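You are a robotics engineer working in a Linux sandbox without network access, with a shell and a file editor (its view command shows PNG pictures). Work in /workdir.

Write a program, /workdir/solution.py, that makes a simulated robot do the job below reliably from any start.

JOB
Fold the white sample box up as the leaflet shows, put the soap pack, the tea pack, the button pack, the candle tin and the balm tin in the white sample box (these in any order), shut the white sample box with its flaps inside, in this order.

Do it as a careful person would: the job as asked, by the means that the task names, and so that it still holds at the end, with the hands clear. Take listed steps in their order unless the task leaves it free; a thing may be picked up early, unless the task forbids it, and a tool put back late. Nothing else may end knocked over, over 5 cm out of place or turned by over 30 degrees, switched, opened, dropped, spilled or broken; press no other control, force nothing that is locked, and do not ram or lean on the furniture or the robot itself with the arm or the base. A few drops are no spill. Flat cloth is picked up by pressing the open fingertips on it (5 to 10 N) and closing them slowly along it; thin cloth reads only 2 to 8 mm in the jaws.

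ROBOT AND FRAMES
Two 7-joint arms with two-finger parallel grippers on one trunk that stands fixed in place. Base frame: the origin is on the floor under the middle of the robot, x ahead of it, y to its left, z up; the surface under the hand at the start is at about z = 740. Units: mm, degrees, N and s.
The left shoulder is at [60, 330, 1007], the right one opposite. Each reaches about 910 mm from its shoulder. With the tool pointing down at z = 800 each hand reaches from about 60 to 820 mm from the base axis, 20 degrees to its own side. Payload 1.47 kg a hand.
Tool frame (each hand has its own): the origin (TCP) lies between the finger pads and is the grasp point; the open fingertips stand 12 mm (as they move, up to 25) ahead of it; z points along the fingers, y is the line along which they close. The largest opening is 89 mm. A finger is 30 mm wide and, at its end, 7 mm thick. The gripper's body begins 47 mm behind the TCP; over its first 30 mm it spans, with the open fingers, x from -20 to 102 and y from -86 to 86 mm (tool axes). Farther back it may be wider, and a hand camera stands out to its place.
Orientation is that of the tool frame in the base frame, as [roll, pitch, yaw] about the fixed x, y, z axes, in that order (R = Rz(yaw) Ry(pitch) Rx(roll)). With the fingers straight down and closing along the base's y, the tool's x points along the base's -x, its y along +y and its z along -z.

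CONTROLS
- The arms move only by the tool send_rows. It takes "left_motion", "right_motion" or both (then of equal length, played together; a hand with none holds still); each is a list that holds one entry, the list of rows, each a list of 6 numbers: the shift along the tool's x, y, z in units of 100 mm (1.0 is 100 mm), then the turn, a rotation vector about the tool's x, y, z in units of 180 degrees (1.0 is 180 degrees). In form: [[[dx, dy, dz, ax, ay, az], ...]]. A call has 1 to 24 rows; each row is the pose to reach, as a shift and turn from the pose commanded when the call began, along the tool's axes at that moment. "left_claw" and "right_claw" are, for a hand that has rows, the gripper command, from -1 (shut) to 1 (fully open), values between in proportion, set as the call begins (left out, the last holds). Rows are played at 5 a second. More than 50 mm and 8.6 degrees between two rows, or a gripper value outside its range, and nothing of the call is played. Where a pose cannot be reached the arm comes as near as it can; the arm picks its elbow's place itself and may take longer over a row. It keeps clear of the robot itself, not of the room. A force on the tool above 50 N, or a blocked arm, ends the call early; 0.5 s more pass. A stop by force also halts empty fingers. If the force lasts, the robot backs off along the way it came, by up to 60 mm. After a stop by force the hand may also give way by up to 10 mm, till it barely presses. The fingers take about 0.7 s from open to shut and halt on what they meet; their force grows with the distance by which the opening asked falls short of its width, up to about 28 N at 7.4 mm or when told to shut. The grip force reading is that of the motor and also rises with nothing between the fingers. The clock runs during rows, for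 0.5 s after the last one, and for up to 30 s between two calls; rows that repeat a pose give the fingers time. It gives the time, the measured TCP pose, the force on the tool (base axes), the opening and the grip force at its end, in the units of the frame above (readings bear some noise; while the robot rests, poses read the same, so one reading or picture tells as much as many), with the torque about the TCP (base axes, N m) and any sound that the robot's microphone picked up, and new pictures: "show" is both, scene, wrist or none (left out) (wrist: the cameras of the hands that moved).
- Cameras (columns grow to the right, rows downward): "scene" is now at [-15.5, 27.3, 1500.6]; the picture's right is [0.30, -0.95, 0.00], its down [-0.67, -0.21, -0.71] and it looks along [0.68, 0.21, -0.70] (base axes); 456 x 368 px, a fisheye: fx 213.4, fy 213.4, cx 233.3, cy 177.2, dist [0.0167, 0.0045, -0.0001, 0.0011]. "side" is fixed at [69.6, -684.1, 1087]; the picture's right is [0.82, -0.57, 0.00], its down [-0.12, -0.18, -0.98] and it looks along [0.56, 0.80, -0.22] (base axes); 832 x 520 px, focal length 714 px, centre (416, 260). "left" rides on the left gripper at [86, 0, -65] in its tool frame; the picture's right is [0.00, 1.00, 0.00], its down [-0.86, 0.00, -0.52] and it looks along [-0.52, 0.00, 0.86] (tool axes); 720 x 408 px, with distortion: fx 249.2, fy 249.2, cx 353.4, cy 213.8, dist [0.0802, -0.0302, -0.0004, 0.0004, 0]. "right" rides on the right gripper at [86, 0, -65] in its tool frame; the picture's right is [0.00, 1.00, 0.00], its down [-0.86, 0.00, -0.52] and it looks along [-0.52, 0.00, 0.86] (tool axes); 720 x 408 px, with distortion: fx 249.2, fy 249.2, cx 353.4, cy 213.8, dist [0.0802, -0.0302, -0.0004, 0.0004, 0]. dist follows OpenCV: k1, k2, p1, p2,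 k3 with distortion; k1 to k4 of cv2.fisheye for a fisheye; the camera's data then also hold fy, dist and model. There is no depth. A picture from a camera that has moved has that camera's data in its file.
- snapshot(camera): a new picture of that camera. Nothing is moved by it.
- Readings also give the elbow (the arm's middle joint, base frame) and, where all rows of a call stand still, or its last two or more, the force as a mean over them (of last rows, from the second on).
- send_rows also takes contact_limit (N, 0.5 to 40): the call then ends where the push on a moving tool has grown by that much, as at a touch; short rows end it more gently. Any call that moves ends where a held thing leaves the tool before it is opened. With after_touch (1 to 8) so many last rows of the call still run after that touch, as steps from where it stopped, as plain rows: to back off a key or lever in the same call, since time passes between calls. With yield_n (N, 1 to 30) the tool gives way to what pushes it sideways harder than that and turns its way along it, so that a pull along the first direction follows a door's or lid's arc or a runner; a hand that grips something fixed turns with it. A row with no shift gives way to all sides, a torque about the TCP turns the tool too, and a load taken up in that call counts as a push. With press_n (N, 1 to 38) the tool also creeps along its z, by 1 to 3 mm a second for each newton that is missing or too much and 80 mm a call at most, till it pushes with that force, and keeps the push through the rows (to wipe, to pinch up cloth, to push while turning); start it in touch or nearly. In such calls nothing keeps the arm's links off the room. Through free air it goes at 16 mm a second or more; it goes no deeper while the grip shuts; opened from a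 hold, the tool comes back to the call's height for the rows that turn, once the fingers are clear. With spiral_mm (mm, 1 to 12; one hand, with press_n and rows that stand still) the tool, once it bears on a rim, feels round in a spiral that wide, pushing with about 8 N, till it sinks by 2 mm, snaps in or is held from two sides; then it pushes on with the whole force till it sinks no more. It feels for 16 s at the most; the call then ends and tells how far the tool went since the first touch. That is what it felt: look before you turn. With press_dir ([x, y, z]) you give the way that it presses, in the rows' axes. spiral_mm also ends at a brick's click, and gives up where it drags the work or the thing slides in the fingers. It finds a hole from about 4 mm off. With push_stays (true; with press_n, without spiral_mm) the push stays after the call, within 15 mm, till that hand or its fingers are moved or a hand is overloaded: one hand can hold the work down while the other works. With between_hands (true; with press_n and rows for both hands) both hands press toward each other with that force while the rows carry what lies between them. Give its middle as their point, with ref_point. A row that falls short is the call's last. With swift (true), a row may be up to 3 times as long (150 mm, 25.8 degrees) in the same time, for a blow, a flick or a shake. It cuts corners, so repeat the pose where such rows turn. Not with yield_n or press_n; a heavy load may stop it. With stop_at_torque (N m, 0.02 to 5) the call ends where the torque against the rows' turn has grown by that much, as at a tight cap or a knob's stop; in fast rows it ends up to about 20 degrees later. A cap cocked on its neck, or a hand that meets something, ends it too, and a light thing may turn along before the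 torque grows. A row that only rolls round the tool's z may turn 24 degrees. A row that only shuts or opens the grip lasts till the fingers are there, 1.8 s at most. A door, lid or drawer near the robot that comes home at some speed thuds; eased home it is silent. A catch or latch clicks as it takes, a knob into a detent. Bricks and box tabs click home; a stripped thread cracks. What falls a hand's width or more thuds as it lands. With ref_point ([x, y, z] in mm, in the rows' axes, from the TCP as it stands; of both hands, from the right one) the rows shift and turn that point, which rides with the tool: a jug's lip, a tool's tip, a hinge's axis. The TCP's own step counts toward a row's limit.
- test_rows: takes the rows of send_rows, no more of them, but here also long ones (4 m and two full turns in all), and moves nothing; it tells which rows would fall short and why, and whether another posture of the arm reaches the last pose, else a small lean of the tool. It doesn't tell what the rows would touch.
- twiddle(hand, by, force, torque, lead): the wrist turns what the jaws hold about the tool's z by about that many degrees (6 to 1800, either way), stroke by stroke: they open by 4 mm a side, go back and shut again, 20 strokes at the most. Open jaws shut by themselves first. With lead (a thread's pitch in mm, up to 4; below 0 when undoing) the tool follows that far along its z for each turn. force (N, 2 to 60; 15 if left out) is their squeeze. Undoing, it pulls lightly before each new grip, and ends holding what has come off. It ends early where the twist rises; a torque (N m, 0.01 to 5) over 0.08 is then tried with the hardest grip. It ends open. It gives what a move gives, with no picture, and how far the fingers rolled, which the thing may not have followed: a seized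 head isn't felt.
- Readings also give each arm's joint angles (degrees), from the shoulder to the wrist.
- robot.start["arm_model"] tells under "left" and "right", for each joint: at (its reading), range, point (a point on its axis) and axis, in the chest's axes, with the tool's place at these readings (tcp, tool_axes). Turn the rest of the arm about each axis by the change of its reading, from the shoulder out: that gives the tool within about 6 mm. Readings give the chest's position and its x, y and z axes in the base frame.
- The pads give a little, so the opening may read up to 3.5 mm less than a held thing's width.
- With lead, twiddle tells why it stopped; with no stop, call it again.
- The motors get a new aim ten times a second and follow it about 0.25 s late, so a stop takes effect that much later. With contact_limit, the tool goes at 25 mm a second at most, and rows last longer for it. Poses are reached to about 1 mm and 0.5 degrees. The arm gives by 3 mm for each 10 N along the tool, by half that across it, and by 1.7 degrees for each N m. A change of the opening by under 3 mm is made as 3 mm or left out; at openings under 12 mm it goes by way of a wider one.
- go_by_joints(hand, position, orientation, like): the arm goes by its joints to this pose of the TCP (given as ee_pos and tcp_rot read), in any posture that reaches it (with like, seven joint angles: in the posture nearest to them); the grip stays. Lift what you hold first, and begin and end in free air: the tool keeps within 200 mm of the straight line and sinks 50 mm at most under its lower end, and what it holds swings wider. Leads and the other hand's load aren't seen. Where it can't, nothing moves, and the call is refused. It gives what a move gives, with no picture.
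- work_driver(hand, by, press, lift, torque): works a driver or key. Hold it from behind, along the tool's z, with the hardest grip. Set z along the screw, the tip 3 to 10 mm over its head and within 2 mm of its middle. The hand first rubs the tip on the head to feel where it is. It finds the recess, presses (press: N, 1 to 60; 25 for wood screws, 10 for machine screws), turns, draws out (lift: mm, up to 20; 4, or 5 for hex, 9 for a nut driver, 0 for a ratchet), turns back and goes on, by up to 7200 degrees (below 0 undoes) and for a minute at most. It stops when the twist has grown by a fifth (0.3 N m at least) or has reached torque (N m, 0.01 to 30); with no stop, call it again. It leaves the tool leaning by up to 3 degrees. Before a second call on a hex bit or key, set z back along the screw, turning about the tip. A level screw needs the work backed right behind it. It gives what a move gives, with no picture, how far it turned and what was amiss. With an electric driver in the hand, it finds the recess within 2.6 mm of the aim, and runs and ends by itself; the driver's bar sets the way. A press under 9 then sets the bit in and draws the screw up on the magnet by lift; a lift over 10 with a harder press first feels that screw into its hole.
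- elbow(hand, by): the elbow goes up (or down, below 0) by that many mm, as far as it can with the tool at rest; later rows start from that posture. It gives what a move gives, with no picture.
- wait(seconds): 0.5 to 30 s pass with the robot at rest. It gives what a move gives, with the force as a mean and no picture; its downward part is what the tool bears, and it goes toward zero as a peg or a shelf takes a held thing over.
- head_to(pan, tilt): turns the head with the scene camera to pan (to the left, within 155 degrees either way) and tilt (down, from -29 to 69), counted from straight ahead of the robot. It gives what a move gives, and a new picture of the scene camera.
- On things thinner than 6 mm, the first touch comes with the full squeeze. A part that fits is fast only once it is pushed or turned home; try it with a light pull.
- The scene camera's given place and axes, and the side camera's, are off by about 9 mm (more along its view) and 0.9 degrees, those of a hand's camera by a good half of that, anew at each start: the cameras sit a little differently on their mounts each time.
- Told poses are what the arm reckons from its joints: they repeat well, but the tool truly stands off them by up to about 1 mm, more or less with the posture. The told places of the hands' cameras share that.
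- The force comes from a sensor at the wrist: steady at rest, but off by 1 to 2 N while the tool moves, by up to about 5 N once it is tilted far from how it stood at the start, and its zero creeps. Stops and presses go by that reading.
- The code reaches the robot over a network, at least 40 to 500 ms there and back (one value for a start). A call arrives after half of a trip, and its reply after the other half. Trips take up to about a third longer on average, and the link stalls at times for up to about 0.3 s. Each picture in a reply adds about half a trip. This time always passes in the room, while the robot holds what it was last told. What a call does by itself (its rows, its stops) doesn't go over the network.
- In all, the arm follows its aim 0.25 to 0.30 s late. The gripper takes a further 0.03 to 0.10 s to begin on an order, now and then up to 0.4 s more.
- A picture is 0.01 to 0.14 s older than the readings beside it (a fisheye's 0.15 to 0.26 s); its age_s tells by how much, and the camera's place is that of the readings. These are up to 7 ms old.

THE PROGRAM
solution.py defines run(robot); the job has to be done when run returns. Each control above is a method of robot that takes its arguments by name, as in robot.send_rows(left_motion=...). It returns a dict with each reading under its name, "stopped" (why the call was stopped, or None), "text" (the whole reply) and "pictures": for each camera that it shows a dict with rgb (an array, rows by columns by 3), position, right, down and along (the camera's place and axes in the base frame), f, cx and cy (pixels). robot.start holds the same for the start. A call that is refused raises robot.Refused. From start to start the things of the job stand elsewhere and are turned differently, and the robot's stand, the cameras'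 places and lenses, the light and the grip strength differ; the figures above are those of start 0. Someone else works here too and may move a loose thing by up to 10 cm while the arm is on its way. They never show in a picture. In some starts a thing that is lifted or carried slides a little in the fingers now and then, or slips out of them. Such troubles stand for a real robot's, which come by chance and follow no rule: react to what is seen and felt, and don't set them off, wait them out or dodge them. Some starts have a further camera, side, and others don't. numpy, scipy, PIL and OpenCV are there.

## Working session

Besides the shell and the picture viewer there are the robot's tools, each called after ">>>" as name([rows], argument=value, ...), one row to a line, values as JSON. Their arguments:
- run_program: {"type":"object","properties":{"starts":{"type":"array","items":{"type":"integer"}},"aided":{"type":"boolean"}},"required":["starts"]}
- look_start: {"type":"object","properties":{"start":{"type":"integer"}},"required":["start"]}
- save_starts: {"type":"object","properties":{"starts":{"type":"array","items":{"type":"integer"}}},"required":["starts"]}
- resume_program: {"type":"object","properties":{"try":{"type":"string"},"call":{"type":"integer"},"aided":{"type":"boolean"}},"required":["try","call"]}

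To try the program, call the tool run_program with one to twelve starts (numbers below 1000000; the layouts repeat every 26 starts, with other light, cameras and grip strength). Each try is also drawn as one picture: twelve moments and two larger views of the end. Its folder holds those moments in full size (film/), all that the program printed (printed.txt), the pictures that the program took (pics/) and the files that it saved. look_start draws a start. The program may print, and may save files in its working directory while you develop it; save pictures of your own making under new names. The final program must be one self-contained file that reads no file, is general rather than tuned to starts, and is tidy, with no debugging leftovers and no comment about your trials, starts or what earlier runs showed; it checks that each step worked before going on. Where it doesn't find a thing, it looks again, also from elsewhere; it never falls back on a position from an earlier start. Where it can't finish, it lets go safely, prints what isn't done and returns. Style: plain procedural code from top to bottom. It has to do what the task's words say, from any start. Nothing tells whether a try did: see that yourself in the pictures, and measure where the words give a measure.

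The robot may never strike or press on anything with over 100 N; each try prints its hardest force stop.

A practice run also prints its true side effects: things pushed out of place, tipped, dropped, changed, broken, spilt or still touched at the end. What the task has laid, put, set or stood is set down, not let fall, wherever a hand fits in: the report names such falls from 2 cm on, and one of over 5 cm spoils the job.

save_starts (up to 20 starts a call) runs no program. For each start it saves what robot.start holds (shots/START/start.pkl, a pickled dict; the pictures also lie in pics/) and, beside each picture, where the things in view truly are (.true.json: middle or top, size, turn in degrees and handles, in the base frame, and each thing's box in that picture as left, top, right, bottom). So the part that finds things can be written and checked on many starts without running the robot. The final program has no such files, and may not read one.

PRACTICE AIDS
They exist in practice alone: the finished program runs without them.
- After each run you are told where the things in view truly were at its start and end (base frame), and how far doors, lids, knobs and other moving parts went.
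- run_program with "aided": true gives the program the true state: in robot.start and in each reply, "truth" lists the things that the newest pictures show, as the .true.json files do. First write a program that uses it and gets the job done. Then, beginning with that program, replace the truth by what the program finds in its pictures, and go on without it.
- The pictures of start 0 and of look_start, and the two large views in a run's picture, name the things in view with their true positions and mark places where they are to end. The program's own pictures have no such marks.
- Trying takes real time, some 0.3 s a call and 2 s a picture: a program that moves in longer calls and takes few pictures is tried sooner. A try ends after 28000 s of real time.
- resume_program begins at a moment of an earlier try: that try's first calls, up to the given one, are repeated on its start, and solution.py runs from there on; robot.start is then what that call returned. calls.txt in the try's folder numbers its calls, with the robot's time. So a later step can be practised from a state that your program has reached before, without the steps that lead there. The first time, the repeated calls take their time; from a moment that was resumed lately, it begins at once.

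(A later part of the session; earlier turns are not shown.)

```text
truly, at the end (base frame, mm): white sample box middle [471.0, -143.0, 741.0], turned -3.0 degrees; soap pack middle [414.0, -162.0, 752.0], turned -93.0 degrees; white sample box inside top [471.0, -141.0, 743.0], turned -3.0 degrees; tea pack middle [522.0, -168.0, 752.0], turned -94.0 degrees; button pack middle [464.0, -167.0, 751.0], turned -4.0 degrees; candle tin middle [439.0, -104.0, 752.0], turned 123.0 degrees; balm tin middle [504.0, -108.0, 752.0], turned 151.0 degrees; white sample box lid flap middle [473.0, -103.0, 912.0], turned to 87.4 degrees (shut 90.0, open 0.0); white sample box lid middle [475.0, -58.0, 851.0], turned to 57.2 degrees (shut 90.0, open 0.0); white sample box left lid wing middle [392.0, -75.0, 847.0], turned to 89.7 degrees (shut 90.0, open 0.0); white sample box right lid wing middle [556.0, -82.0, 847.0], turned to 90.3 degrees (shut 90.0, open 0.0); white sample box wall top middle [468.0, -216.0, 795.0], turned to 89.8 degrees (shut 90.0, open 0.0); white sample box front wall middle [468.0, -220.0, 768.0], turned to 89.5 degrees (shut 90.0, open 0.0); white sample box inner wall middle [468.0, -212.0, 768.0], turned to 89.4 degrees (shut 90.0, open 0.0); white sample box left front ear middle [411.0, -214.0, 768.0], turned to 89.6 degrees (shut 90.0, open 0.0); white sample box right front ear middle [525.0, -219.0, 768.0], turned to 89.6 degrees (shut 90.0, open 0.0)
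truly, parts that move: white sample box right back ear turns from 90 (shut) to 0 (open) degrees: 0 at the start, -18.2 to 150.8 on the way, 88.9 at the end; white sample box right side turns from 90 (shut) to 0 (open) degrees: -0 at the start, -0 to 142.8 on the way, 89.5 at the end; white sample box back wall turns from 90 (shut) to 0 (open) degrees: -0 at the start, -0.2 to 90.5 on the way, 58.1 at the end; white sample box right lid wing turns from 90 (shut) to 0 (open) degrees: 0 at the start, 0 to 152.7 on the way, 90.3 at the end; white sample box right front ear turns from 90 (shut) to 0 (open) degrees: -0 at the start, -18.2 to 148.3 on the way, 89.6 at the end; white sample box lid turns from 90 (shut) to 0 (open) degrees: 0 at the start, -0.3 to 92.2 on the way, 57.2 at the end; white sample box front wall turns from 90 (shut) to 0 (open) degrees: -0 at the start, -0 to 90.5 on the way, 89.5 at the end; white sample box inner wall turns from 90 (shut) to 0 (open) degrees: -0 at the start, -0 to 109.3 on the way, 89.4 at the end
Trouble: the lid would not stay shut
Trouble: a wing of the lid does not go in
Trouble: a wing of the lid does not go in
Not done: shutting the box

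start 100: the program ran to its end; ended at 999 s after 523 calls; force stops 0; side effects: none; picture: runs/090_start100/film.png
truly, at the start (base frame, mm): white sample box middle [576.0, 212.0, 742.0], turned -20.0 degrees; soap pack middle [505.0, -79.0, 749.0], turned 52.0 degrees; white sample box inside top [576.0, 214.0, 743.0], turned -20.0 degrees; tea pack middle [462.0, -229.0, 749.0], turned 2.0 degrees; button pack middle [590.0, -180.0, 748.0], turned -13.0 degrees; candle tin middle [677.0, -170.0, 749.0], turned -35.0 degrees; balm tin middle [630.0, -75.0, 749.0], turned 88.0 degrees; white sample box left front ear middle [435.0, 154.0, 741.0], turned to 0.0 degrees (shut 90.0, open 0.0); white sample box wall top middle [531.0, 87.0, 741.0], turned to 0.0 degrees (shut 90.0, open 0.0); white sample box inner wall middle [521.0, 59.0, 741.0], turned to 0.0 degrees (shut 90.0, open 0.0); white sample box front wall middle [541.0, 115.0, 741.0], turned to 0.0 degrees (shut 90.0, open 0.0); white sample box left side middle [469.0, 250.0, 742.0], turned to 0.0 degrees (shut 90.0, open 0.0); white sample box right front ear middle [648.0, 78.0, 741.0], turned to -0.0 degrees (shut 90.0, open 0.0); white sample box right side middle [682.0, 174.0, 742.0], turned to 0.0 degrees (shut 90.0, open 0.0); white sample box left back ear middle [504.0, 347.0, 742.0], turned to 0.0 degrees (shut 90.0, open 0.0); white sample box back wall middle [611.0, 309.0, 741.0], turned to -0.0 degrees (shut 90.0, open 0.0)
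truly, at the end (base frame, mm): white sample box middle [472.0, -137.0, 741.0], turned 1.0 degrees; soap pack middle [418.0, -160.0, 752.0], turned -89.0 degrees; white sample box inside top [472.0, -136.0, 743.0], turned 1.0 degrees; tea pack middle [526.0, -159.0, 752.0], turned -89.0 degrees; button pack middle [468.0, -160.0, 751.0], turned 1.0 degrees; candle tin middle [435.0, -102.0, 752.0], turned -56.0 degrees; balm tin middle [503.0, -98.0, 752.0], turned 61.0 degrees; white sample box wall top middle [474.0, -211.0, 794.0], turned to 91.0 degrees (shut 90.0, open 0.0); white sample box right front ear middle [532.0, -209.0, 768.0], turned to 89.6 degrees (shut 90.0, open 0.0); white sample box lid flap middle [474.0, -203.0, 774.0], turned to 88.0 degrees (shut 90.0, open 0.0); white sample box front wall middle [474.0, -214.0, 768.0], turned to 89.5 degrees (shut 90.0, open 0.0); white sample box inner wall middle [474.0, -207.0, 768.0], turned to 88.2 degrees (shut 90.0, open 0.0); white sample box lid middle [472.0, -130.0, 795.0], turned to 91.6 degrees (shut 90.0, open 0.0); white sample box left front ear middle [417.0, -212.0, 768.0], turned to 89.6 degrees (shut 90.0, open 0.0); white sample box right lid wing middle [555.0, -132.0, 775.0], turned to 89.3 degrees (shut 90.0, open 0.0); white sample box right side middle [559.0, -135.0, 768.0], turned to 89.5 degrees (shut 90.0, open 0.0)
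truly, parts that move: white sample box left front ear turns from 90 (shut) to 0 (open) degrees: 0 at the start, -37.7 to 151 on the way, 89.6 at the end; white sample box wall top turns from 90 (shut) to 0 (open) degrees: 0 at the start, 0 to 97.3 on the way, 91 at the end; white sample box inner wall turns from 90 (shut) to 0 (open) degrees: 0 at the start, 0 to 109.2 on the way, 88.2 at the end; white sample box front wall turns from 90 (shut) to 0 (open) degrees: 0 at the start, -0.1 to 90 on the way, 89.5 at the end; white sample box left side turns from 90 (shut) to 0 (open) degrees: 0 at the start, 0 to 149.1 on the way, 89.7 at the end; white sample box right front ear turns from 90 (shut) to 0 (open) degrees: -0 at the start, -27.9 to 149.4 on the way, 89.6 at the end; white sample box right side turns from 90 (shut) to 0 (open) degrees: 0 at the start, 0 to 146.9 on the way, 89.5 at the end; white sample box left back ear turns from 90 (shut) to 0 (open) degrees: 0 at the start, -37.6 to 152.8 on the way, 90 at the end
The box is folded, packed and shut.

start 101: the program ran to its end; ended at 958 s after 475 calls; force stops 0; side effects: none; picture: runs/090_start101/film.png
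truly, at the start (base frame, mm): white sample box middle [630.0, 327.0, 741.0], turned -2.0 degrees; soap pack middle [554.0, -50.0, 749.0], turned 7.0 degrees; white sample box inside top [630.0, 328.0, 743.0], turned -2.0 degrees; tea pack middle [517.0, 39.0, 749.0], turned 47.0 degrees; button pack middle [732.0, -71.0, 748.0], turned 163.0 degrees; candle tin middle [493.0, 156.0, 749.0], turned -40.0 degrees; balm tin middle [636.0, 77.0, 749.0], turned 42.0 degrees; white sample box left front ear middle [514.0, 228.0, 741.0], turned to -0.0 degrees (shut 90.0, open 0.0); white sample box left side middle [517.0, 330.0, 741.0], turned to -0.0 degrees (shut 90.0, open 0.0); white sample box front wall middle [627.0, 223.0, 741.0], turned to -0.0 degrees (shut 90.0, open 0.0); white sample box left back ear middle [521.0, 433.0, 741.0], turned to 0.0 degrees (shut 90.0, open 0.0); white sample box wall top middle [626.0, 193.0, 741.0], turned to -0.0 degrees (shut 90.0, open 0.0); white sample box inner wall middle [625.0, 164.0, 741.0], turned to -0.0 degrees (shut 90.0, open 0.0); white sample box back wall middle [634.0, 430.0, 741.0], turned to -0.0 degrees (shut 90.0, open 0.0); white sample box left lid wing middle [535.0, 534.0, 741.0], turned to 0.0 degrees (shut 90.0, open 0.0); white sample box right front ear middle [740.0, 220.0, 741.0], turned to -0.0 degrees (shut 90.0, open 0.0)
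truly, at the end (base frame, mm): white sample box middle [472.0, -138.0, 741.0], turned 1.0 degrees; soap pack middle [417.0, -163.0, 752.0], turned -90.0 degrees; white sample box inside top [472.0, -137.0, 743.0], turned 1.0 degrees; tea pack middle [525.0, -162.0, 752.0], turned -90.0 degrees; button pack middle [470.0, -161.0, 751.0], turned -179.0 degrees; candle tin middle [438.0, -102.0, 752.0], turned -93.0 degrees; balm tin middle [503.0, -102.0, 752.0], turned -4.0 degrees; white sample box wall top middle [473.0, -212.0, 794.0], turned to 90.7 degrees (shut 90.0, open 0.0); white sample box lid flap middle [473.0, -204.0, 775.0], turned to 88.3 degrees (shut 90.0, open 0.0); white sample box right front ear middle [531.0, -211.0, 768.0], turned to 89.6 degrees (shut 90.0, open 0.0); white sample box front wall middle [473.0, -215.0, 768.0], turned to 89.5 degrees (shut 90.0, open 0.0); white sample box inner wall middle [473.0, -208.0, 768.0], turned to 88.6 degrees (shut 90.0, open 0.0); white sample box lid middle [472.0, -131.0, 796.0], turned to 91.3 degrees (shut 90.0, open 0.0); white sample box left front ear middle [416.0, -213.0, 768.0], turned to 89.6 degrees (shut 90.0, open 0.0); white sample box right lid wing middle [554.0, -133.0, 776.0], turned to 89.5 degrees (shut 90.0, open 0.0); white sample box right side middle [559.0, -137.0, 768.0], turned to 89.5 degrees (shut 90.0, open 0.0)
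truly, parts that move: white sample box left front ear turns from 90 (shut) to 0 (open) degrees: -0 at the start, -27.9 to 148.7 on the way, 89.6 at the end; white sample box left side turns from 90 (shut) to 0 (open) degrees: -0 at the start, -0 to 146.8 on the way, 89.5 at the end; white sample box front wall turns from 90 (shut) to 0 (open) degrees: -0 at the start, -0.1 to 90 on the way, 89.5 at the end; white sample box left back ear turns from 90 (shut) to 0 (open) degrees: 0 at the start, -27.9 to 154.5 on the way, 90 at the end; white sample box wall top turns from 90 (shut) to 0 (open) degrees: -0 at the start, -0 to 97.2 on the way, 90.7 at the end; white sample box inner wall turns from 90 (shut) to 0 (open) degrees: -0 at the start, -0 to 109.2 on the way, 88.6 at the end; white sample box back wall turns from 90 (shut) to 0 (open) degrees: -0 at the start, -0.2 to 90.5 on the way, 87.5 at the end; white sample box left lid wing turns from 90 (shut) to 0 (open) degrees: 0 at the start, 0 to 147.4 on the way, 88 at the end
The box is folded, packed and shut.

start 102: the program ran to its end; ended at 987 s after 504 calls; force stops 0; side effects: none; picture: runs/090_start102/film.png
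truly, at the start (base frame, mm): white sample box middle [506.0, 137.0, 741.0], turned 87.0 degrees; soap pack middle [679.0, -45.0, 749.0], turned 53.0 degrees; white sample box inside top [504.0, 138.0, 743.0], turned 87.0 degrees; tea pack middle [696.0, -135.0, 749.0], turned 176.0 degrees; button pack middle [558.0, -48.0, 748.0], turned 172.0 degrees; candle tin middle [718.0, -206.0, 749.0], turned 18.0 degrees; balm tin middle [768.0, 165.0, 749.0], turned -88.0 degrees; white sample box back wall middle [403.0, 143.0, 741.0], turned to -0.0 degrees (shut 90.0, open 0.0); white sample box right back ear middle [410.0, 256.0, 741.0], turned to 0.0 degrees (shut 90.0, open 0.0); white sample box right side middle [512.0, 250.0, 741.0], turned to -0.0 degrees (shut 90.0, open 0.0); white sample box lid middle [305.0, 149.0, 741.0], turned to -0.0 degrees (shut 90.0, open 0.0); white sample box left back ear middle [397.0, 30.0, 741.0], turned to 0.0 degrees (shut 90.0, open 0.0); white sample box right lid wing middle [307.0, 251.0, 741.0], turned to 0.0 degrees (shut 90.0, open 0.0); white sample box left side middle [500.0, 24.0, 741.0], turned to -0.0 degrees (shut 90.0, open 0.0); white sample box left lid wing middle [296.0, 47.0, 741.0], turned to 0.0 degrees (shut 90.0, open 0.0); white sample box front wall middle [609.0, 132.0, 741.0], turned to -0.0 degrees (shut 90.0, open 0.0)
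truly, at the end (base frame, mm): white sample box middle [465.0, -138.0, 741.0], turned 0.0 degrees; soap pack middle [409.0, -160.0, 752.0], turned -90.0 degrees; white sample box inside top [465.0, -136.0, 743.0], turned 0.0 degrees; tea pack middle [518.0, -160.0, 752.0], turned 90.0 degrees; button pack middle [462.0, -159.0, 751.0], turned 180.0 degrees; candle tin middle [432.0, -99.0, 752.0], turned -6.0 degrees; balm tin middle [497.0, -99.0, 752.0], turned -126.0 degrees; white sample box wall top middle [465.0, -211.0, 795.0], turned to 88.8 degrees (shut 90.0, open 0.0); white sample box lid flap middle [465.0, -203.0, 780.0], turned to 89.7 degrees (shut 90.0, open 0.0); white sample box right front ear middle [522.0, -212.0, 768.0], turned to 89.6 degrees (shut 90.0, open 0.0); white sample box front wall middle [465.0, -215.0, 768.0], turned to 89.5 degrees (shut 90.0, open 0.0); white sample box inner wall middle [465.0, -207.0, 769.0], turned to 90.4 degrees (shut 90.0, open 0.0); white sample box lid middle [465.0, -130.0, 798.0], turned to 89.4 degrees (shut 90.0, open 0.0); white sample box left front ear middle [407.0, -211.0, 768.0], turned to 89.6 degrees (shut 90.0, open 0.0); white sample box right lid wing middle [548.0, -135.0, 778.0], turned to 88.7 degrees (shut 90.0, open 0.0); white sample box right side middle [552.0, -138.0, 768.0], turned to 89.3 degrees (shut 90.0, open 0.0)
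truly, parts that move: white sample box back wall turns from 90 (shut) to 0 (open) degrees: -0 at the start, -0.4 to 90.5 on the way, 87.4 at the end; white sample box right back ear turns from 90 (shut) to 0 (open) degrees: 0 at the start, -27.9 to 151.3 on the way, 89.9 at the end; white sample box right side turns from 90 (shut) to 0 (open) degrees: -0 at the start, -0 to 146.9 on the way, 89.3 at the end; white sample box lid turns from 90 (shut) to 0 (open) degrees: -0 at the start, -0.4 to 90.4 on the way, 89.4 at the end; white sample box left back ear turns from 90 (shut) to 0 (open) degrees: 0 at the start, -27.7 to 151.1 on the way, 89.9 at the end; white sample box right lid wing turns from 90 (shut) to 0 (open) degrees: 0 at the start, 0 to 149.2 on the way, 88.7 at the end; white sample box left side turns from 90 (shut) to 0 (open) degrees: -0 at the start, -0 to 146.2 on the way, 89.1 at the end; white sample box left lid wing turns from 90 (shut) to 0 (open) degrees: 0 at the start, 0 to 147.7 on the way, 88 at the end
The box is folded, packed and shut.

start 103: the program ran to its end; ended at 969 s after 479 calls; force stops 0; side effects: none; picture: runs/090_start103/film.png
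truly, at the start (base frame, mm): white sample box middle [548.0, 236.0, 741.0], turned 52.0 degrees; soap pack middle [640.0, -122.0, 749.0], turned 145.0 degrees; white sample box inside top [547.0, 237.0, 743.0], turned 52.0 degrees; tea pack middle [702.0, -276.0, 749.0], turned 94.0 degrees; button pack middle [755.0, -52.0, 748.0], turned -139.0 degrees; candle tin middle [672.0, -38.0, 749.0], turned 127.0 degrees; balm tin middle [549.0, -148.0, 749.0], turned -169.0 degrees; white sample box left side middle [479.0, 146.0, 741.0], turned to -0.0 degrees (shut 90.0, open 0.0); white sample box left back ear middle [398.0, 209.0, 741.0], turned to 0.0 degrees (shut 90.0, open 0.0); white sample box left front ear middle [560.0, 83.0, 741.0], turned to -0.0 degrees (shut 90.0, open 0.0); white sample box back wall middle [466.0, 299.0, 741.0], turned to -0.0 degrees (shut 90.0, open 0.0); white sample box front wall middle [630.0, 172.0, 741.0], turned to -0.0 degrees (shut 90.0, open 0.0); white sample box left lid wing middle [324.0, 280.0, 741.0], turned to 0.0 degrees (shut 90.0, open 0.0); white sample box wall top middle [653.0, 154.0, 741.0], turned to -0.0 degrees (shut 90.0, open 0.0); white sample box inner wall middle [677.0, 136.0, 741.0], turned to -0.0 degrees (shut 90.0, open 0.0); white sample box lid middle [389.0, 359.0, 741.0], turned to 0.0 degrees (shut 90.0, open 0.0)
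truly, at the end (base frame, mm): white sample box middle [467.0, -138.0, 741.0], turned 0.0 degrees; soap pack middle [411.0, -161.0, 752.0], turned 89.0 degrees; white sample box inside top [467.0, -137.0, 743.0], turned 0.0 degrees; tea pack middle [519.0, -160.0, 752.0], turned 89.0 degrees; button pack middle [463.0, -160.0, 751.0], turned 180.0 degrees; candle tin middle [431.0, -102.0, 752.0], turned 97.0 degrees; balm tin middle [500.0, -100.0, 752.0], turned 167.0 degrees; white sample box wall top middle [467.0, -212.0, 795.0], turned to 88.8 degrees (shut 90.0, open 0.0); white sample box right front ear middle [524.0, -212.0, 768.0], turned to 89.6 degrees (shut 90.0, open 0.0); white sample box lid flap middle [467.0, -203.0, 776.0], turned to 88.4 degrees (shut 90.0, open 0.0); white sample box front wall middle [467.0, -215.0, 768.0], turned to 89.5 degrees (shut 90.0, open 0.0); white sample box inner wall middle [467.0, -208.0, 769.0], turned to 90.4 degrees (shut 90.0, open 0.0); white sample box lid middle [467.0, -131.0, 796.0], turned to 91.2 degrees (shut 90.0, open 0.0); white sample box left front ear middle [409.0, -212.0, 768.0], turned to 89.6 degrees (shut 90.0, open 0.0); white sample box right lid wing middle [549.0, -135.0, 776.0], turned to 89.0 degrees (shut 90.0, open 0.0); white sample box right side middle [553.0, -138.0, 768.0], turned to 89.5 degrees (shut 90.0, open 0.0)
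truly, parts that move: white sample box left side turns from 90 (shut) to 0 (open) degrees: -0 at the start, -0 to 147.4 on the way, 89.5 at the end; white sample box left back ear turns from 90 (shut) to 0 (open) degrees: 0 at the start, -30.4 to 153.7 on the way, 90 at the end; white sample box left front ear turns from 90 (shut) to 0 (open) degrees: -0 at the start, -30.4 to 152.3 on the way, 89.6 at the end; white sample box back wall turns from 90 (shut) to 0 (open) degrees: -0 at the start, -0.2 to 90.5 on the way, 87.5 at the end; white sample box front wall turns from 90 (shut) to 0 (open) degrees: -0 at the start, -0 to 90 on the way, 89.5 at the end; white sample box left lid wing turns from 90 (shut) to 0 (open) degrees: 0 at the start, 0 to 148.6 on the way, 88 at the end; white sample box wall top turns from 90 (shut) to 0 (open) degrees: -0 at the start, -0 to 97.3 on the way, 88.8 at the end; white sample box inner wall turns from 90 (shut) to 0 (open) degrees: -0 at the start, -0 to 109 on the way, 90.4 at the end
The box is folded, packed and shut.

start 104: the program ran to its end; ended at 971 s after 476 calls; force stops 0; side effects: none; picture: runs/090_start104/film.png
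truly, at the start (base frame, mm): white sample box middle [523.0, 194.0, 741.0], turned 32.0 degrees; soap pack middle [717.0, -232.0, 749.0], turned 29.0 degrees; white sample box inside top [522.0, 196.0, 743.0], turned 32.0 degrees; tea pack middle [599.0, -151.0, 749.0], turned 70.0 degrees; button pack middle [734.0, -95.0, 748.0], turned -170.0 degrees; candle tin middle [638.0, -11.0, 749.0], turned -125.0 degrees; balm tin middle [478.0, -43.0, 749.0], turned -56.0 degrees; white sample box left side middle [427.0, 134.0, 741.0], turned to -0.0 degrees (shut 90.0, open 0.0); white sample box left back ear middle [373.0, 222.0, 741.0], turned to 0.0 degrees (shut 90.0, open 0.0); white sample box back wall middle [468.0, 282.0, 741.0], turned to -0.0 degrees (shut 90.0, open 0.0); white sample box left front ear middle [481.0, 47.0, 741.0], turned to -0.0 degrees (shut 90.0, open 0.0); white sample box front wall middle [577.0, 107.0, 741.0], turned to -0.0 degrees (shut 90.0, open 0.0); white sample box left lid wing middle [328.0, 314.0, 741.0], turned to 0.0 degrees (shut 90.0, open 0.0); white sample box wall top middle [593.0, 81.0, 741.0], turned to -0.0 degrees (shut 90.0, open 0.0); white sample box lid middle [416.0, 365.0, 741.0], turned to 0.0 degrees (shut 90.0, open 0.0); white sample box right side middle [619.0, 254.0, 741.0], turned to -0.0 degrees (shut 90.0, open 0.0)
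truly, at the end (base frame, mm): white sample box middle [469.0, -137.0, 741.0], turned 0.0 degrees; soap pack middle [416.0, -159.0, 752.0], turned -89.0 degrees; white sample box inside top [469.0, -135.0, 743.0], turned 0.0 degrees; tea pack middle [524.0, -160.0, 752.0], turned 91.0 degrees; button pack middle [465.0, -160.0, 751.0], turned -180.0 degrees; candle tin middle [437.0, -101.0, 752.0], turned -159.0 degrees; balm tin middle [502.0, -98.0, 752.0], turned -95.0 degrees; white sample box wall top middle [469.0, -210.0, 794.0], turned to 90.6 degrees (shut 90.0, open 0.0); white sample box right front ear middle [527.0, -210.0, 768.0], turned to 89.6 degrees (shut 90.0, open 0.0); white sample box lid flap middle [469.0, -202.0, 775.0], turned to 88.2 degrees (shut 90.0, open 0.0); white sample box front wall middle [469.0, -214.0, 768.0], turned to 89.5 degrees (shut 90.0, open 0.0); white sample box inner wall middle [469.0, -207.0, 768.0], turned to 88.6 degrees (shut 90.0, open 0.0); white sample box lid middle [468.0, -130.0, 796.0], turned to 91.4 degrees (shut 90.0, open 0.0); white sample box left front ear middle [412.0, -211.0, 768.0], turned to 89.6 degrees (shut 90.0, open 0.0); white sample box right lid wing middle [550.0, -133.0, 776.0], turned to 90.3 degrees (shut 90.0, open 0.0); white sample box right side middle [555.0, -136.0, 768.0], turned to 89.5 degrees (shut 90.0, open 0.0)
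truly, parts that move: white sample box left side turns from 90 (shut) to 0 (open) degrees: -0 at the start, -0 to 146.6 on the way, 89.2 at the end; white sample box left back ear turns from 90 (shut) to 0 (open) degrees: 0 at the start, -27.9 to 153 on the way, 89.8 at the end; white sample box back wall turns from 90 (shut) to 0 (open) degrees: -0 at the start, -0.2 to 90.5 on the way, 87.5 at the end; white sample box left front ear turns from 90 (shut) to 0 (open) degrees: -0 at the start, -27.9 to 152.1 on the way, 89.6 at the end; white sample box front wall turns from 90 (shut) to 0 (open) degrees: -0 at the start, -0 to 90 on the way, 89.5 at the end; white sample box left lid wing turns from 90 (shut) to 0 (open) degrees: 0 at the start, 0 to 148.9 on the way, 88.5 at the end; white sample box wall top turns from 90 (shut) to 0 (open) degrees: -0 at the start, -0 to 97.1 on the way, 90.6 at the end; white sample box lid turns from 90 (shut) to 0 (open) degrees: 0 at the start, -0.5 to 92.1 on the way, 91.4 at the end
The box is folded, packed and shut.

start 105: the program ran to its end; ended at 1060 s after 478 calls; force stops 0; side effects: none; picture: runs/090_start105/film.png
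truly, at the start (base frame, mm): white sample box middle [481.0, 86.0, 741.0], turned 37.0 degrees; soap pack middle [500.0, -311.0, 749.0], turned 89.0 degrees; white sample box inside top [480.0, 87.0, 743.0], turned 37.0 degrees; tea pack middle [569.0, -201.0, 749.0], turned 1.0 degrees; button pack middle [488.0, -161.0, 748.0], turned 42.0 degrees; candle tin middle [693.0, -176.0, 749.0], turned -100.0 degrees; balm tin middle [339.0, -158.0, 749.0], turned -31.0 degrees; white sample box back wall middle [418.0, 168.0, 741.0], turned to -0.0 degrees (shut 90.0, open 0.0); white sample box left side middle [391.0, 18.0, 741.0], turned to -0.0 degrees (shut 90.0, open 0.0); white sample box left back ear middle [329.0, 99.0, 741.0], turned to 0.0 degrees (shut 90.0, open 0.0); white sample box front wall middle [544.0, 4.0, 741.0], turned to -0.0 degrees (shut 90.0, open 0.0); white sample box right side middle [571.0, 155.0, 741.0], turned to -0.0 degrees (shut 90.0, open 0.0); white sample box right back ear middle [509.0, 236.0, 741.0], turned to 0.0 degrees (shut 90.0, open 0.0); white sample box wall top middle [562.0, -20.0, 741.0], turned to -0.0 degrees (shut 90.0, open 0.0); white sample box left front ear middle [453.0, -64.0, 741.0], turned to -0.0 degrees (shut 90.0, open 0.0); white sample box lid middle [359.0, 246.0, 741.0], turned to 0.0 degrees (shut 90.0, open 0.0)
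truly, at the end (base frame, mm): white sample box middle [469.0, -139.0, 741.0], turned 0.0 degrees; soap pack middle [414.0, -162.0, 752.0], turned 91.0 degrees; white sample box inside top [469.0, -137.0, 743.0], turned 0.0 degrees; tea pack middle [522.0, -159.0, 752.0], turned -89.0 degrees; button pack middle [466.0, -160.0, 751.0], turned 1.0 degrees; candle tin middle [436.0, -101.0, 752.0], turned -114.0 degrees; balm tin middle [501.0, -101.0, 752.0], turned -68.0 degrees; white sample box wall top middle [470.0, -212.0, 795.0], turned to 89.9 degrees (shut 90.0, open 0.0); white sample box lid flap middle [470.0, -204.0, 780.0], turned to 89.7 degrees (shut 90.0, open 0.0); white sample box right front ear middle [527.0, -212.0, 768.0], turned to 89.6 degrees (shut 90.0, open 0.0); white sample box front wall middle [470.0, -216.0, 768.0], turned to 89.5 degrees (shut 90.0, open 0.0); white sample box inner wall middle [470.0, -209.0, 768.0], turned to 89.3 degrees (shut 90.0, open 0.0); white sample box lid middle [469.0, -132.0, 798.0], turned to 89.5 degrees (shut 90.0, open 0.0); white sample box left front ear middle [412.0, -213.0, 768.0], turned to 89.6 degrees (shut 90.0, open 0.0); white sample box right lid wing middle [550.0, -135.0, 778.0], turned to 93.8 degrees (shut 90.0, open 0.0); white sample box right side middle [556.0, -138.0, 768.0], turned to 89.5 degrees (shut 90.0, open 0.0)
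truly, parts that move: white sample box back wall turns from 90 (shut) to 0 (open) degrees: -0 at the start, -0.2 to 90.5 on the way, 87.4 at the end; white sample box left side turns from 90 (shut) to 0 (open) degrees: -0 at the start, -0 to 146.7 on the way, 89.2 at the end; white sample box left back ear turns from 90 (shut) to 0 (open) degrees: 0 at the start, -27.9 to 152.6 on the way, 90 at the end; white sample box front wall turns from 90 (shut) to 0 (open) degrees: -0 at the start, -0.1 to 90 on the way, 89.5 at the end; white sample box right side turns from 90 (shut) to 0 (open) degrees: -0 at the start, -0 to 149.5 on the way, 89.5 at the end; white sample box right back ear turns from 90 (shut) to 0 (open) degrees: 0 at the start, -38.8 to 151.9 on the way, 90 at the end; white sample box wall top turns from 90 (shut) to 0 (open) degrees: -0 at the start, -0 to 97.4 on the way, 89.9 at the end; white sample box left front ear turns from 90 (shut) to 0 (open) degrees: -0 at the start, -27.9 to 152.4 on the way, 89.6 at the end
The box is folded, packed and shut.
```

```bash
cd /workdir; ls; ls src dev; wc -l src/*.py; ls runs/090_start98 runs/090_start99
```

```text
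dev
pics
runs
shots
solution.py
src
start0
v
dev:
e1.py
e2.py
e3.py
e4.py
e5.py
ed.py
fitc.py
kin.py
lib.py
lib0.py
m1.py
m2.py
m3.py
m4.py
mont.py
off.py
probe.py
src_064
src_070
src_083
src_086
st1.py
t1.py
t2.py
t3.py
t4.py
t5.py
t6.py
t7.py
t8.py
t_meas.py
tools.py
x_block.py
x_drop.py
x_dropa.py
x_dropb.py
x_ear.py
x_hold.py
x_lock.py
x_scoop.py
x_verbose.py

src:
a_head.py
b_see.py
build.py
c_move.py
d_things.py
e_fold.py
f_pack.py
z_dev.py
  132 src/a_head.py
  292 src/b_see.py
   17 src/build.py
  254 src/c_move.py
  394 src/d_things.py
  451 src/e_fold.py
  235 src/f_pack.py
   73 src/z_dev.py
 1848 total
runs/090_start98:
calls.txt
film
film.png
pics
printed.txt
solution.py

runs/090_start99:
calls.txt
film
film.png
pics
printed.txt
solution.py
```

```bash
cd /workdir; cat src/e_fold.py
```

```text
# ---------------------------------------------------------------- bringing the blank to the work place

def drag_blank(shift):
    """Slide the blank by a shift in the base frame, with a fingertip on its middle."""
    middle = placed(BALANCE, S['box'])[:2]
    length = np.linalg.norm(shift)
    hover(L, tool((*middle, 100), -90, frame=BASE))
    move(L, tool((*middle, 9), -90, frame=BASE), jaws=0)
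    touch_down(L, 12)
    lean_on(L, 12, -UP)
    position, turn = aim(L)
    stroke = np.r_[shift, 0] * (min(length, 170) * 1.1 + 6) / length
    press(L, [(position + stroke, turn)], 12, -UP, step=9)
    S['box'] = S['box'] + stroke / 1.15


def plan_pushes(where, angle, margin):
    """The ways to turn a blank at where by pushing an end sideways: the finger's path, the turns, the end place."""
    way = np.sign(angle)
    outline = placed(FLAT, where)
    for x, y in ((-83 * way, -160), (128 * way, 218), (72 * way, 296)):
        pivot = placed((0, BALANCE[1] - 170 ** 2 / (y - BALANCE[1]), 0), where)
        start = placed((x + 23 * np.sign(x), y, 0), where)
        turns = np.linspace(0, angle + way * np.degrees(8 / np.linalg.norm(start - pivot)), 7)
        points = np.vstack([start, placed(BALANCE, where), placed((0, 0, 0), where), outline]) - pivot
        swept = np.array([pivot + points @ about(UP, a).T for a in turns])[..., :2]
        path, reach = swept[:, 0], np.linalg.norm(swept[:, 0] - shoulder(L)[:2], axis=1)
        room = min(path[:, 0].min() - S['near'] - 25, room_at(path).min() - 70, reach.min() - 290, 705 - reach.max(),
                   swept[:, 1, 0].min() - S['near'] - 90, room_at(swept).min() - 10,
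                   swept[..., 0].min() - 130, swept[..., 1].min() + 255)
        if room > margin:
            yield path, turns, np.r_[swept[-1, 2], where[2] + angle]


def push_round(path, turns):
    """Set the left fingertips on the table and push the blank's edge along a path. Tells whether they got there."""
    ahead = bearing(L, path[3])
    heading = ahead + wrapped(S['box'][2] + turns[3] - ahead, 180) - turns[3]
    hover(L, tool((*path[0], 100), heading, frame=BASE))
    move(L, tool((*path[0], 6), heading, frame=BASE), jaws=0)
    touch_down(L, 12)
    offset = aim(L)[0] - tool((*path[0], 0), heading, frame=BASE)[0]
    poses = [tool(np.r_[point, 0] + offset, heading + a, frame=BASE) for point, a in zip(path, turns)]
    return not press(L, poses[1:], 3, -UP, step=10, contact_limit=15)


def turn_blank(goal):
    """Turn the blank toward straight, or first slide it to where there is room for that. Tells whether it turned."""
    shifts = [(0, 0)] + [(x, y) for x in range(-200, 201, 25) for y in range(-240, 241, 40)]
    plans = []
    for angle in {np.clip(-S['box'][2], -most, most) for most in (50, 25)}:
        for shift in shifts:
            for path, turns, end in plan_pushes(S['box'] + [*shift, 0], angle, 15 * any(shift)):
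                cost = 150 * any(shift) + np.hypot(*shift) + np.linalg.norm(end[:2] - goal) / 2 - 8 * abs(angle)
                plans.append((cost, shift, path, turns, end))
    if not plans:
        raise Trouble('there is no room to turn the blank')
    _, shift, path, turns, end = min(plans, key=lambda plan: plan[0])
    if any(shift):
        drag_blank(shift)
    elif push_round(path, turns):
        S['box'] = end
    return not any(shift)


def bring_blank():
    """Bring the blank in front of the robot, its lid to the left, where both hands reach it."""
    stand_by(R)
    goal = np.array([S['work'] + 10, 23.0])
    turned = True
    for _ in range(16):
        if abs(S['box'][2]) > (7 if turned else 3):
            turned = turn_blank(goal)
        elif np.linalg.norm(goal - S['box'][:2]) > 17:
            drag_blank(goal - S['box'][:2])
        else:
            return
        rise(L, 60)
        middle = placed(BALANCE, S['box'])
        hover(L, tool((min(middle[0] + 20, 620), middle[1] - 50, 220), -90, frame=BASE))
        measure_box(L)
    raise Trouble('the blank could not be brought within reach of both hands')


def calibrate():
    """Look at the flat blank from three sides with each hand, to learn how the cameras sit on them."""
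    for _ in range(3):
        pics = []
        for hand, views in ((L, ((0, 180, 130, -120), (40, -40, 200, -30), (30, 230, 110, 60))),
                            (R, ((0, -60, 130, 120), (40, 110, 200, 30), (30, -130, 110, -60)))):
            for *point, heading in views:
                hover(hand, tool(point, heading))
                pics += look(hand)
            stand_by(hand)
        if fit_mounts(pics):
            return
        measure_box(L, R)
        bring_blank()
    raise Trouble('the blank could not be measured')


# ---------------------------------------------------------------- folding

def on_panel(name, radius, angle, lean=0):
    """The pose in which the fingertips' edge bears on the back of a panel folded up by angle."""
    _, hinge, out, _ = PANELS[name]
    cos, sin = np.cos(np.radians(angle)), np.sin(np.radians(angle))
    outward, upward = radius * cos + CARD / 2 * sin, radius * sin - CARD / 2 * cos
    return tool(np.array([*hinge, CARD / 2]) + toward(out) * outward + UP * upward, out, lean, TOE)


def beside(name, distance, height):
    """The pose in which the fingertips' edge stands that far out from a panel's hinge."""
    _, hinge, out, _ = PANELS[name]
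    return tool(np.array([*hinge, height]) + toward(out) * distance, out, tip=TOE)


def catch_edge(hand, name, length, newtons):
    """Set the fingertips on the table and against the edge of a flat panel. Tells whether they bear on it."""
    _, hinge, out, _ = PANELS[name]
    move(hand, beside(name, length + 5, 6), step=20)
    make_good(hand, beside(name, length + 5, 4))
    touch_down(hand, 10)
    trace_hands('touched', hand)  #T
    lean_on(hand, newtons, -toward(out), 7)
    trace_hands('leant', hand)  #T
    return (fingertip(hand, TOE) - [*hinge, 0]) @ toward(out) > length - 14


def lift_edge(hand, name, radius, angle, newtons):
    """Bend up the edge that the fingertips bear against, by their friction on it."""
    inward, start = -toward(PANELS[name][2]), aim(hand)
    press(hand, [shifted(start, inward * radius * (1 - np.cos(a)) + UP * (2 + radius * np.sin(a)))
                 for a in np.radians(np.arange(4, angle + 1, 4))], newtons, inward)


def overfold(name, hand, radius, angle):
    """Push a raised panel over to an angle and hold it there till the crease sets. Tells whether it got that far."""
    move(hand, *[on_panel(name, radius, a) for a in np.linspace(75, angle, 12)])
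    far_enough = make_good(hand, on_panel(name, radius, angle))
    trace_hands('over', hand, snap=L if hand == R else R)  #T
    act('wait', seconds=9)
    move(hand, *[on_panel(name, radius, a) for a in np.linspace(angle - 10, 60, 10)])
    return far_enough


def crease(name, worker, holder, hold_at, lean_to, length, angle, rest):
    """Raise a short panel by its edge while the other hand pins the card, and fold it past upright so that it stays."""
    def holding(height):
        return tool((*hold_at, height), PANELS[name][2] + 180, 18 / abs(toward(lean_to)[1]), lean_to=lean_to)

    for newtons in (14, 16, 18):
        if S['folds'].get(name) == rest:
            return
        move_hands({holder: [holding(85), holding(9)], worker: [beside(name, length + 16, z) for z in (85, 30)]},
                   step=30, jaws=0)
        pin(holder, 32)
        raised = S['folds'].get(name, 0) > 20
        if raised:
            move(worker, beside(name, length + 4, 12))
        elif catch_edge(worker, name, length, newtons):
            lift_edge(worker, name, length, 52, newtons)
            raised = True
        trace_hands('lifted', worker, holder)  #T
        S['box'][:2] = placed([*(fingertip(holder)[:2] - hold_at), 0], S['box'])[:2]
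        creased = raised and overfold(name, worker, length - 11, angle)
        move_hands({holder: [holding(95)], worker: [beside(name, 70, 95)]}, step=30)
        S['folds'][name] = rest
        S['folds'][name] = min(seen_fold(measure_box(worker, holder), name, [rest, 30, 0]), rest if creased else 70)
    if S['folds'][name] != rest:
        raise Trouble('a panel would not fold up')


def fold_sides():
    """Fold both side walls up."""
    travel(L, tool((-120, 0, 140), 180))
    travel(R, tool((120, 0, 140), 0))
    measure_box(L, R)
    for sx, worker, holder in ((1, R, L), (-1, L, R)):
        crease(('side', sx), worker, holder, (-58 * sx, 0), 90 * sx, 53.3, 147, 87)
        S['folds'].update({('ear', sx, sy): -12 for sy in (-1, 1)})


def stand_off():
    """Hold the hands over the two ends of the tray, from where their cameras see all of it."""
    move_hands({L: [tool((0, 130, 100), 90)], R: [tool((0, -130, 100), -90)]}, jaws=0)


def fold_ear(sx, sy):
    """Sweep an ear inward, well past square, while the other hand pins the box's floor.

    The sweep begins low and with the hand leaning away, or the side would tip in and dig the ear into the card.
    """
    worker, holder = (L, R) if sy > 0 else (R, L)
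    name = 'ear', sx, sy

    def sweeping(angle, lift=0):
        cos, sin = np.cos(np.radians(angle)), np.sin(np.radians(angle))
        radius, lean, height = (np.interp(angle, [40, 80], ends) for ends in ((56, 40), (20, 0), (7.5, 16)))
        point = sx * (88.5 - radius * sin + 15.5 * cos), sy * (73.2 + radius * cos + 15.5 * sin), height + lift
        return tool(point, 90 * sy, lean, lean_to=90 - 90 * sx)

    def holding(height):
        return tool((-56 * sx, -40 * sy, height), -90 * sy)

    for attempt in range(3):
        stand_off()
        move_hands({holder: [holding(80), holding(7)], worker: [sweeping(-50, 75), sweeping(-50, 55)]}, step=30)
        pin(holder, 20)
        stuck = (move(worker, sweeping(-50), contact_limit=4)
                 or move(worker, *[sweeping(a) for a in np.linspace(-35, 152, 18)], contact_limit=9 + 3 * attempt))
        trace_hands('ear', worker, holder)  #T
        if not stuck:
            act('wait', seconds=6)
            move(worker, *[sweeping(a) for a in np.linspace(140, 65, 7)])
        rise(worker, 70)
        rise(holder, 70)
        stand_off()
        S['folds'][name] = 90
        if seen_fold(measure_box(L, R), name, [90, 20, 0, -20]) == 90 and not stuck:
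            return
        S['folds'][name] = 0
    raise Trouble('an ear would not fold in')


def fold_ears():
    """Fold the four ears of the side walls in."""
    move(R, tool((120, -100, 130), -45), tool((60, -200, 130), -90))
    travel(L, tool((0, 150, 140), 90))
    for sx, sy in ((1, 1), (-1, 1), (-1, -1), (1, -1)):
        if S['folds']['ear', sx, sy] != 90:
            fold_ear(sx, sy)


def square_sides():
    """Nudge both sides upright, so that the ears lie low enough for the front wall to roll over them."""
    for way, step in (([(130, 95), (130, 35)], 40), ([(97, 35)] * 10, 6), ([(112, 35), (130, 95)], 30)):
        move_hands({L: [tool((-x, 12, z), 90) for x, z in way], R: [tool((x, -12, z), -90) for x, z in way]}, step=step)
    stand_off()
    pics = measure_box(L, R)
    if any(seen_fold(pics, ('side', sx), [87, 30, 0]) < 87 for sx in (-1, 1)):
        raise Trouble('a side does not stand upright')


def scoop_front():
    """Get the fingertips under the front wall: lift its edge, then push in so that it climbs up them."""
    move(R, beside('front', 122, 30))
    catch_edge(R, 'front', 112, 12)
    trace_hands('caught', R, L, snap=R)  #T
    lift_edge(R, 'front', 56, 64, 14)
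    trace_hands('edge', R, L, snap=R)  #T
    move(R, *[tool((0, y, height), -90, lean, TOE)
              for y, height, lean in ((-146, 48, 0), (-145, 45, 10), (-145, 46, 20), (-144, 50, 30))], step=3)
    trace_hands('plough', R, L, snap=R)  #T


def raise_front():
    """Raise the front wall and bend its top over the ears. Tells whether the hand then felt it spring back."""
    def bending(angle):
        cos, sin = np.cos(np.radians(angle)), np.sin(np.radians(angle))
        point = 0, -76.5 + 44 * sin - CARD / 2 * cos, 54.5 + 44 * cos + CARD / 2 * sin
        return tool(point, -90, 28 - 0.26 * angle, TOE)

    scoop_front()
    move(R, *[on_panel('front', radius, a, 30) for a, radius in ((45, 87), (55, 91), (70, 94), (90, 94))], step=8)
    trace_hands('up', R, L, snap=R)  #T
    move(R, *[bending(a) for a in (30, 60, 80, 88)], step=6)
    trace_hands('bent', R, L, snap=R)  #T
    bent = act('wait', seconds=6)['right_force'][2] > 2
    move(R, *[tool((0, y, z), -90, tip=TOE) for y, z in ((-50, 85), (-90, 95), (-140, 85))], step=15)
    return bent


def roll_front():
    """Push the inner wall over and down with one finger and close on it, while the other backs the front wall.

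    The hand leans so that the load bends that finger the way it is stiff. Tells whether the wall went down.
    """
    def straddling(y, height, width, lean):
        return tool((0, y, height), 0, lean, np.add(open_tip(width), (0, -width / 2, 0)), lean_to=-90)

    first, last = (66, 66) if S['folds'].get('inner') else (82, 76)
    move(R, straddling(-150, 82, 56, 34), jaws=56)
    move(R, *[straddling(y, height, 56, 34) for y, height in ((-140, first), (-72, first), (-37, last))], step=8)
    for y, height, width, lean in ((-32, 62, 53, 24), (-31, 50, 50, 18), (-34, 39, 46, 14), (-40, 29, 40, 8),
                                   (-49, 21, 30, 3), (-58, 19, 21, 0)):
        for _ in range(2):
            if not move(R, straddling(y, height, width, lean), jaws=width, step=4):
                break
        trace_hands('roll %.0f' % opening(R), R, snap=R)  #T
        if np.linalg.norm(force(R)) > 20:
            return False
    S['folds'].update(rim=56, inner=55)
    return opening(R) < 29 and force(R)[2] < 8


def on_front_wall(height):
    """The pose in which the jaws straddle the upright front wall."""
    return tool((0, -73.2, height), 0)


def pinch_front():
    """Pinch the inner wall to the front wall. Its tabs drag on the floor: lifting the tray a little frees them."""
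    for _ in range(4):
        move(R, on_front_wall(22), jaws=min(opening(R) + 10, 31))
        if move(R, on_front_wall(10), contact_limit=8):
            return False
        set_jaws(R, 0)
        for height in (10, 14, 18, 22, 26):
            if opening(R) > 12:
                move(R, *[on_front_wall(height)] * 6)
                trace_hands('drawn %.1f' % opening(R), R, snap=R)  #T
        move(R, on_front_wall(10), step=4)
        trace_hands('pinched %.1f' % opening(R), R, snap=R)  #T
        if opening(R) < 12:
            return opening(R) > 6
        set_jaws(R, opening(R) + 6)
    return False


def lock_front():
    """Pinch the front wall, and press on its top till both tabs click into the floor."""
    for _ in range(3):
        if not pinch_front():
            return False
        set_jaws(R, 22)
        rise(R, 75)
        move(R, on_front_wall(66), jaws=0)
        if not move(R, on_front_wall(50), contact_limit=2):
            return False
        trace_hands('top', R)  #T
        pin(R, 30)
        trace_hands('pressed %d' % S['clicks'], R, snap=R)  #T
        rise(R, 75)
        if S['clicks'] >= 2:
            return True
        move(R, on_front_wall(62), jaws=31)
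    return False


def fold_front():
    """Raise the front wall, roll it over the ears and lock it, while the left hand pins the floor."""
    for _ in range(4):
        move_hands({L: [tool((0, 45, z), 90, 20, HEEL) for z in (90, 7)],
                    R: [beside('front', 125, z) for z in (90, 85)]}, step=30, jaws=0)
        pin(L, 28)
        S['clicks'] = 0
        if not S['folds'].get('front') and raise_front():
            S['folds'].update(front=50, rim=40)
        rolled = S['folds'].get('front') and roll_front()
        move(L, tool((0, 45, 70), 90, 20, HEEL), tool((0, 200, 120), 90), step=25)
        if rolled and lock_front():
            break
        set_jaws(R, 60)
        rise(R, 110)
        hover(R, tool((0, -200, 130), -90))
        measure_box(L, R)
    else:
        raise Trouble('the front wall would not roll over and lock')
    S['folds'].update({'front': 90, 'rim': 84, 'inner': 96, ('side', -1): 89, ('side', 1): 89})
    S['firm'] = ['front', ('side', -1), ('side', 1)]
    move(R, tool((60, -150, 120), -20))
    measure_box(R, L)


def shift_tray(where):
    """Slide the tray by its front wall."""
    for _ in range(3):
        move(R, on_front_wall(90), on_front_wall(62), jaws=35)
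        if not move(R, on_front_wall(15), contact_limit=4):
            set_jaws(R, 0)
            S['box'] = np.array(where, float)
            move(R, on_front_wall(15), step=20)
            set_jaws(R, 25)
        rise(R, 90)
        move_hands({R: [tool((80, -60, 120), 0)], L: [tool((0, 260, 130), 90)]}, jaws=0)
        measure_box(R, L)
        if np.all(np.abs(S['box'] - where) < [10, 10, 3]):
            return
    raise Trouble('the tray could not be moved')


def fold_lid_flaps():
    """Crease the lid's two wings and its flap while the lid still lies flat."""
    travel(L, tool((-140, 215, 140), 180))
    crease(('wing', -1), L, R, (52, 215), -56, 46, 148, 88)
    crease(('wing', 1), R, L, (-52, 215), 90, 46, 148, 88)
    move(R, tool((80, 100, 130), -45), tool((0, -50, 130), -90))
    travel(L, tool((0, 330, 140), 90))
    crease('flap', L, R, (0, 155), -90, 46.3, 140, 84)


def look_into_box():
    """Measure the tray's place from over its front wall, from where the camera also sees what lies in it."""
    for _ in range(2):
        hover(R, tool((0, -20, 150), -90))
        set_jaws(R, 0)
        pics = measure_box(R)
        if np.linalg.norm(fingertip(R) - (0, -20, 150)) < 25:
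            break
    return pics


def push_back_wall(angles):
    """Push the lid from behind, so that the back wall goes through these angles."""
    move(L, *[on_panel('back', 175, a, 35) for a in angles], step=15)


def raise_back():
    """Lift the lid by its flap, then push it and the back wall upright from behind."""
    hinge = np.array([0, 76.5, CARD / 2])

    def on_flap(angle, out=0):
        point = np.array([0, 275.5, 26]) + out * toward(90) * 0.1 + out * UP
        return tool(hinge + about((1, 0, 0), angle) @ (point - hinge), 0, 6 - angle, lean_to=90)

    hover(R, tool((0, -110, 120), -90))
    measure_box(R, L)
    for _ in range(3):
        move(R, tool((0, -65, 90), -90, 20, HEEL), tool((0, -35, 7), -90, 20, HEEL), step=30)
        pin(R, 10)
        move(L, on_flap(0, 70), on_flap(0, 28), jaws=40)
        move(L, on_flap(0), contact_limit=4)
        set_jaws(L, 0)
        move(L, *[on_flap(a) for a in np.linspace(5, 56, 12)])
        trace_hands('lifted %.1f' % opening(L), L, R)  #T
        act('wait', seconds=4)
        move(L, *[on_flap(a) for a in (49, 42, 34, 26)])
        set_jaws(L, 40)
        move(L, on_flap(26, 55), tool((0, 290, 180), 45), tool((0, 310, 150), 90, 35, TOE), jaws=40)
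        S['folds']['back'] = seen_fold(look(L, R), 'back', [16, 25, 8, 0])
        trace('back', S['folds']['back'])  #T
        if S['folds']['back'] > 8:
            break
    else:
        raise Trouble('the lid would not lift')
    move(L, tool((0, 295, 25), 90, 35, TOE), tool((0, 255, 25), 90, 35, TOE), jaws=0)
    push_back_wall(np.linspace(10, 94, 15))
    trace_hands('upright', L, R, snap=R)  #T
    act('wait', seconds=8)
    push_back_wall(np.linspace(85, 30, 8))
    move_hands({L: [tool((0, 320, 130), 90, 20, TOE)], R: [tool((0, -65, 90), -90, 20, HEEL)]})
    move(L, tool((0, 340, 200), 90))
    S['folds']['back'] = 42
    pics = look_into_box()
    S['folds']['back'] = seen_fold(pics, 'back', [42, 36, 48, 54, 30, 20, 10])
    trace('back', S['folds']['back'])  #T
    if S['folds']['back'] < 30:
        raise Trouble('the back wall would not stand up')
```

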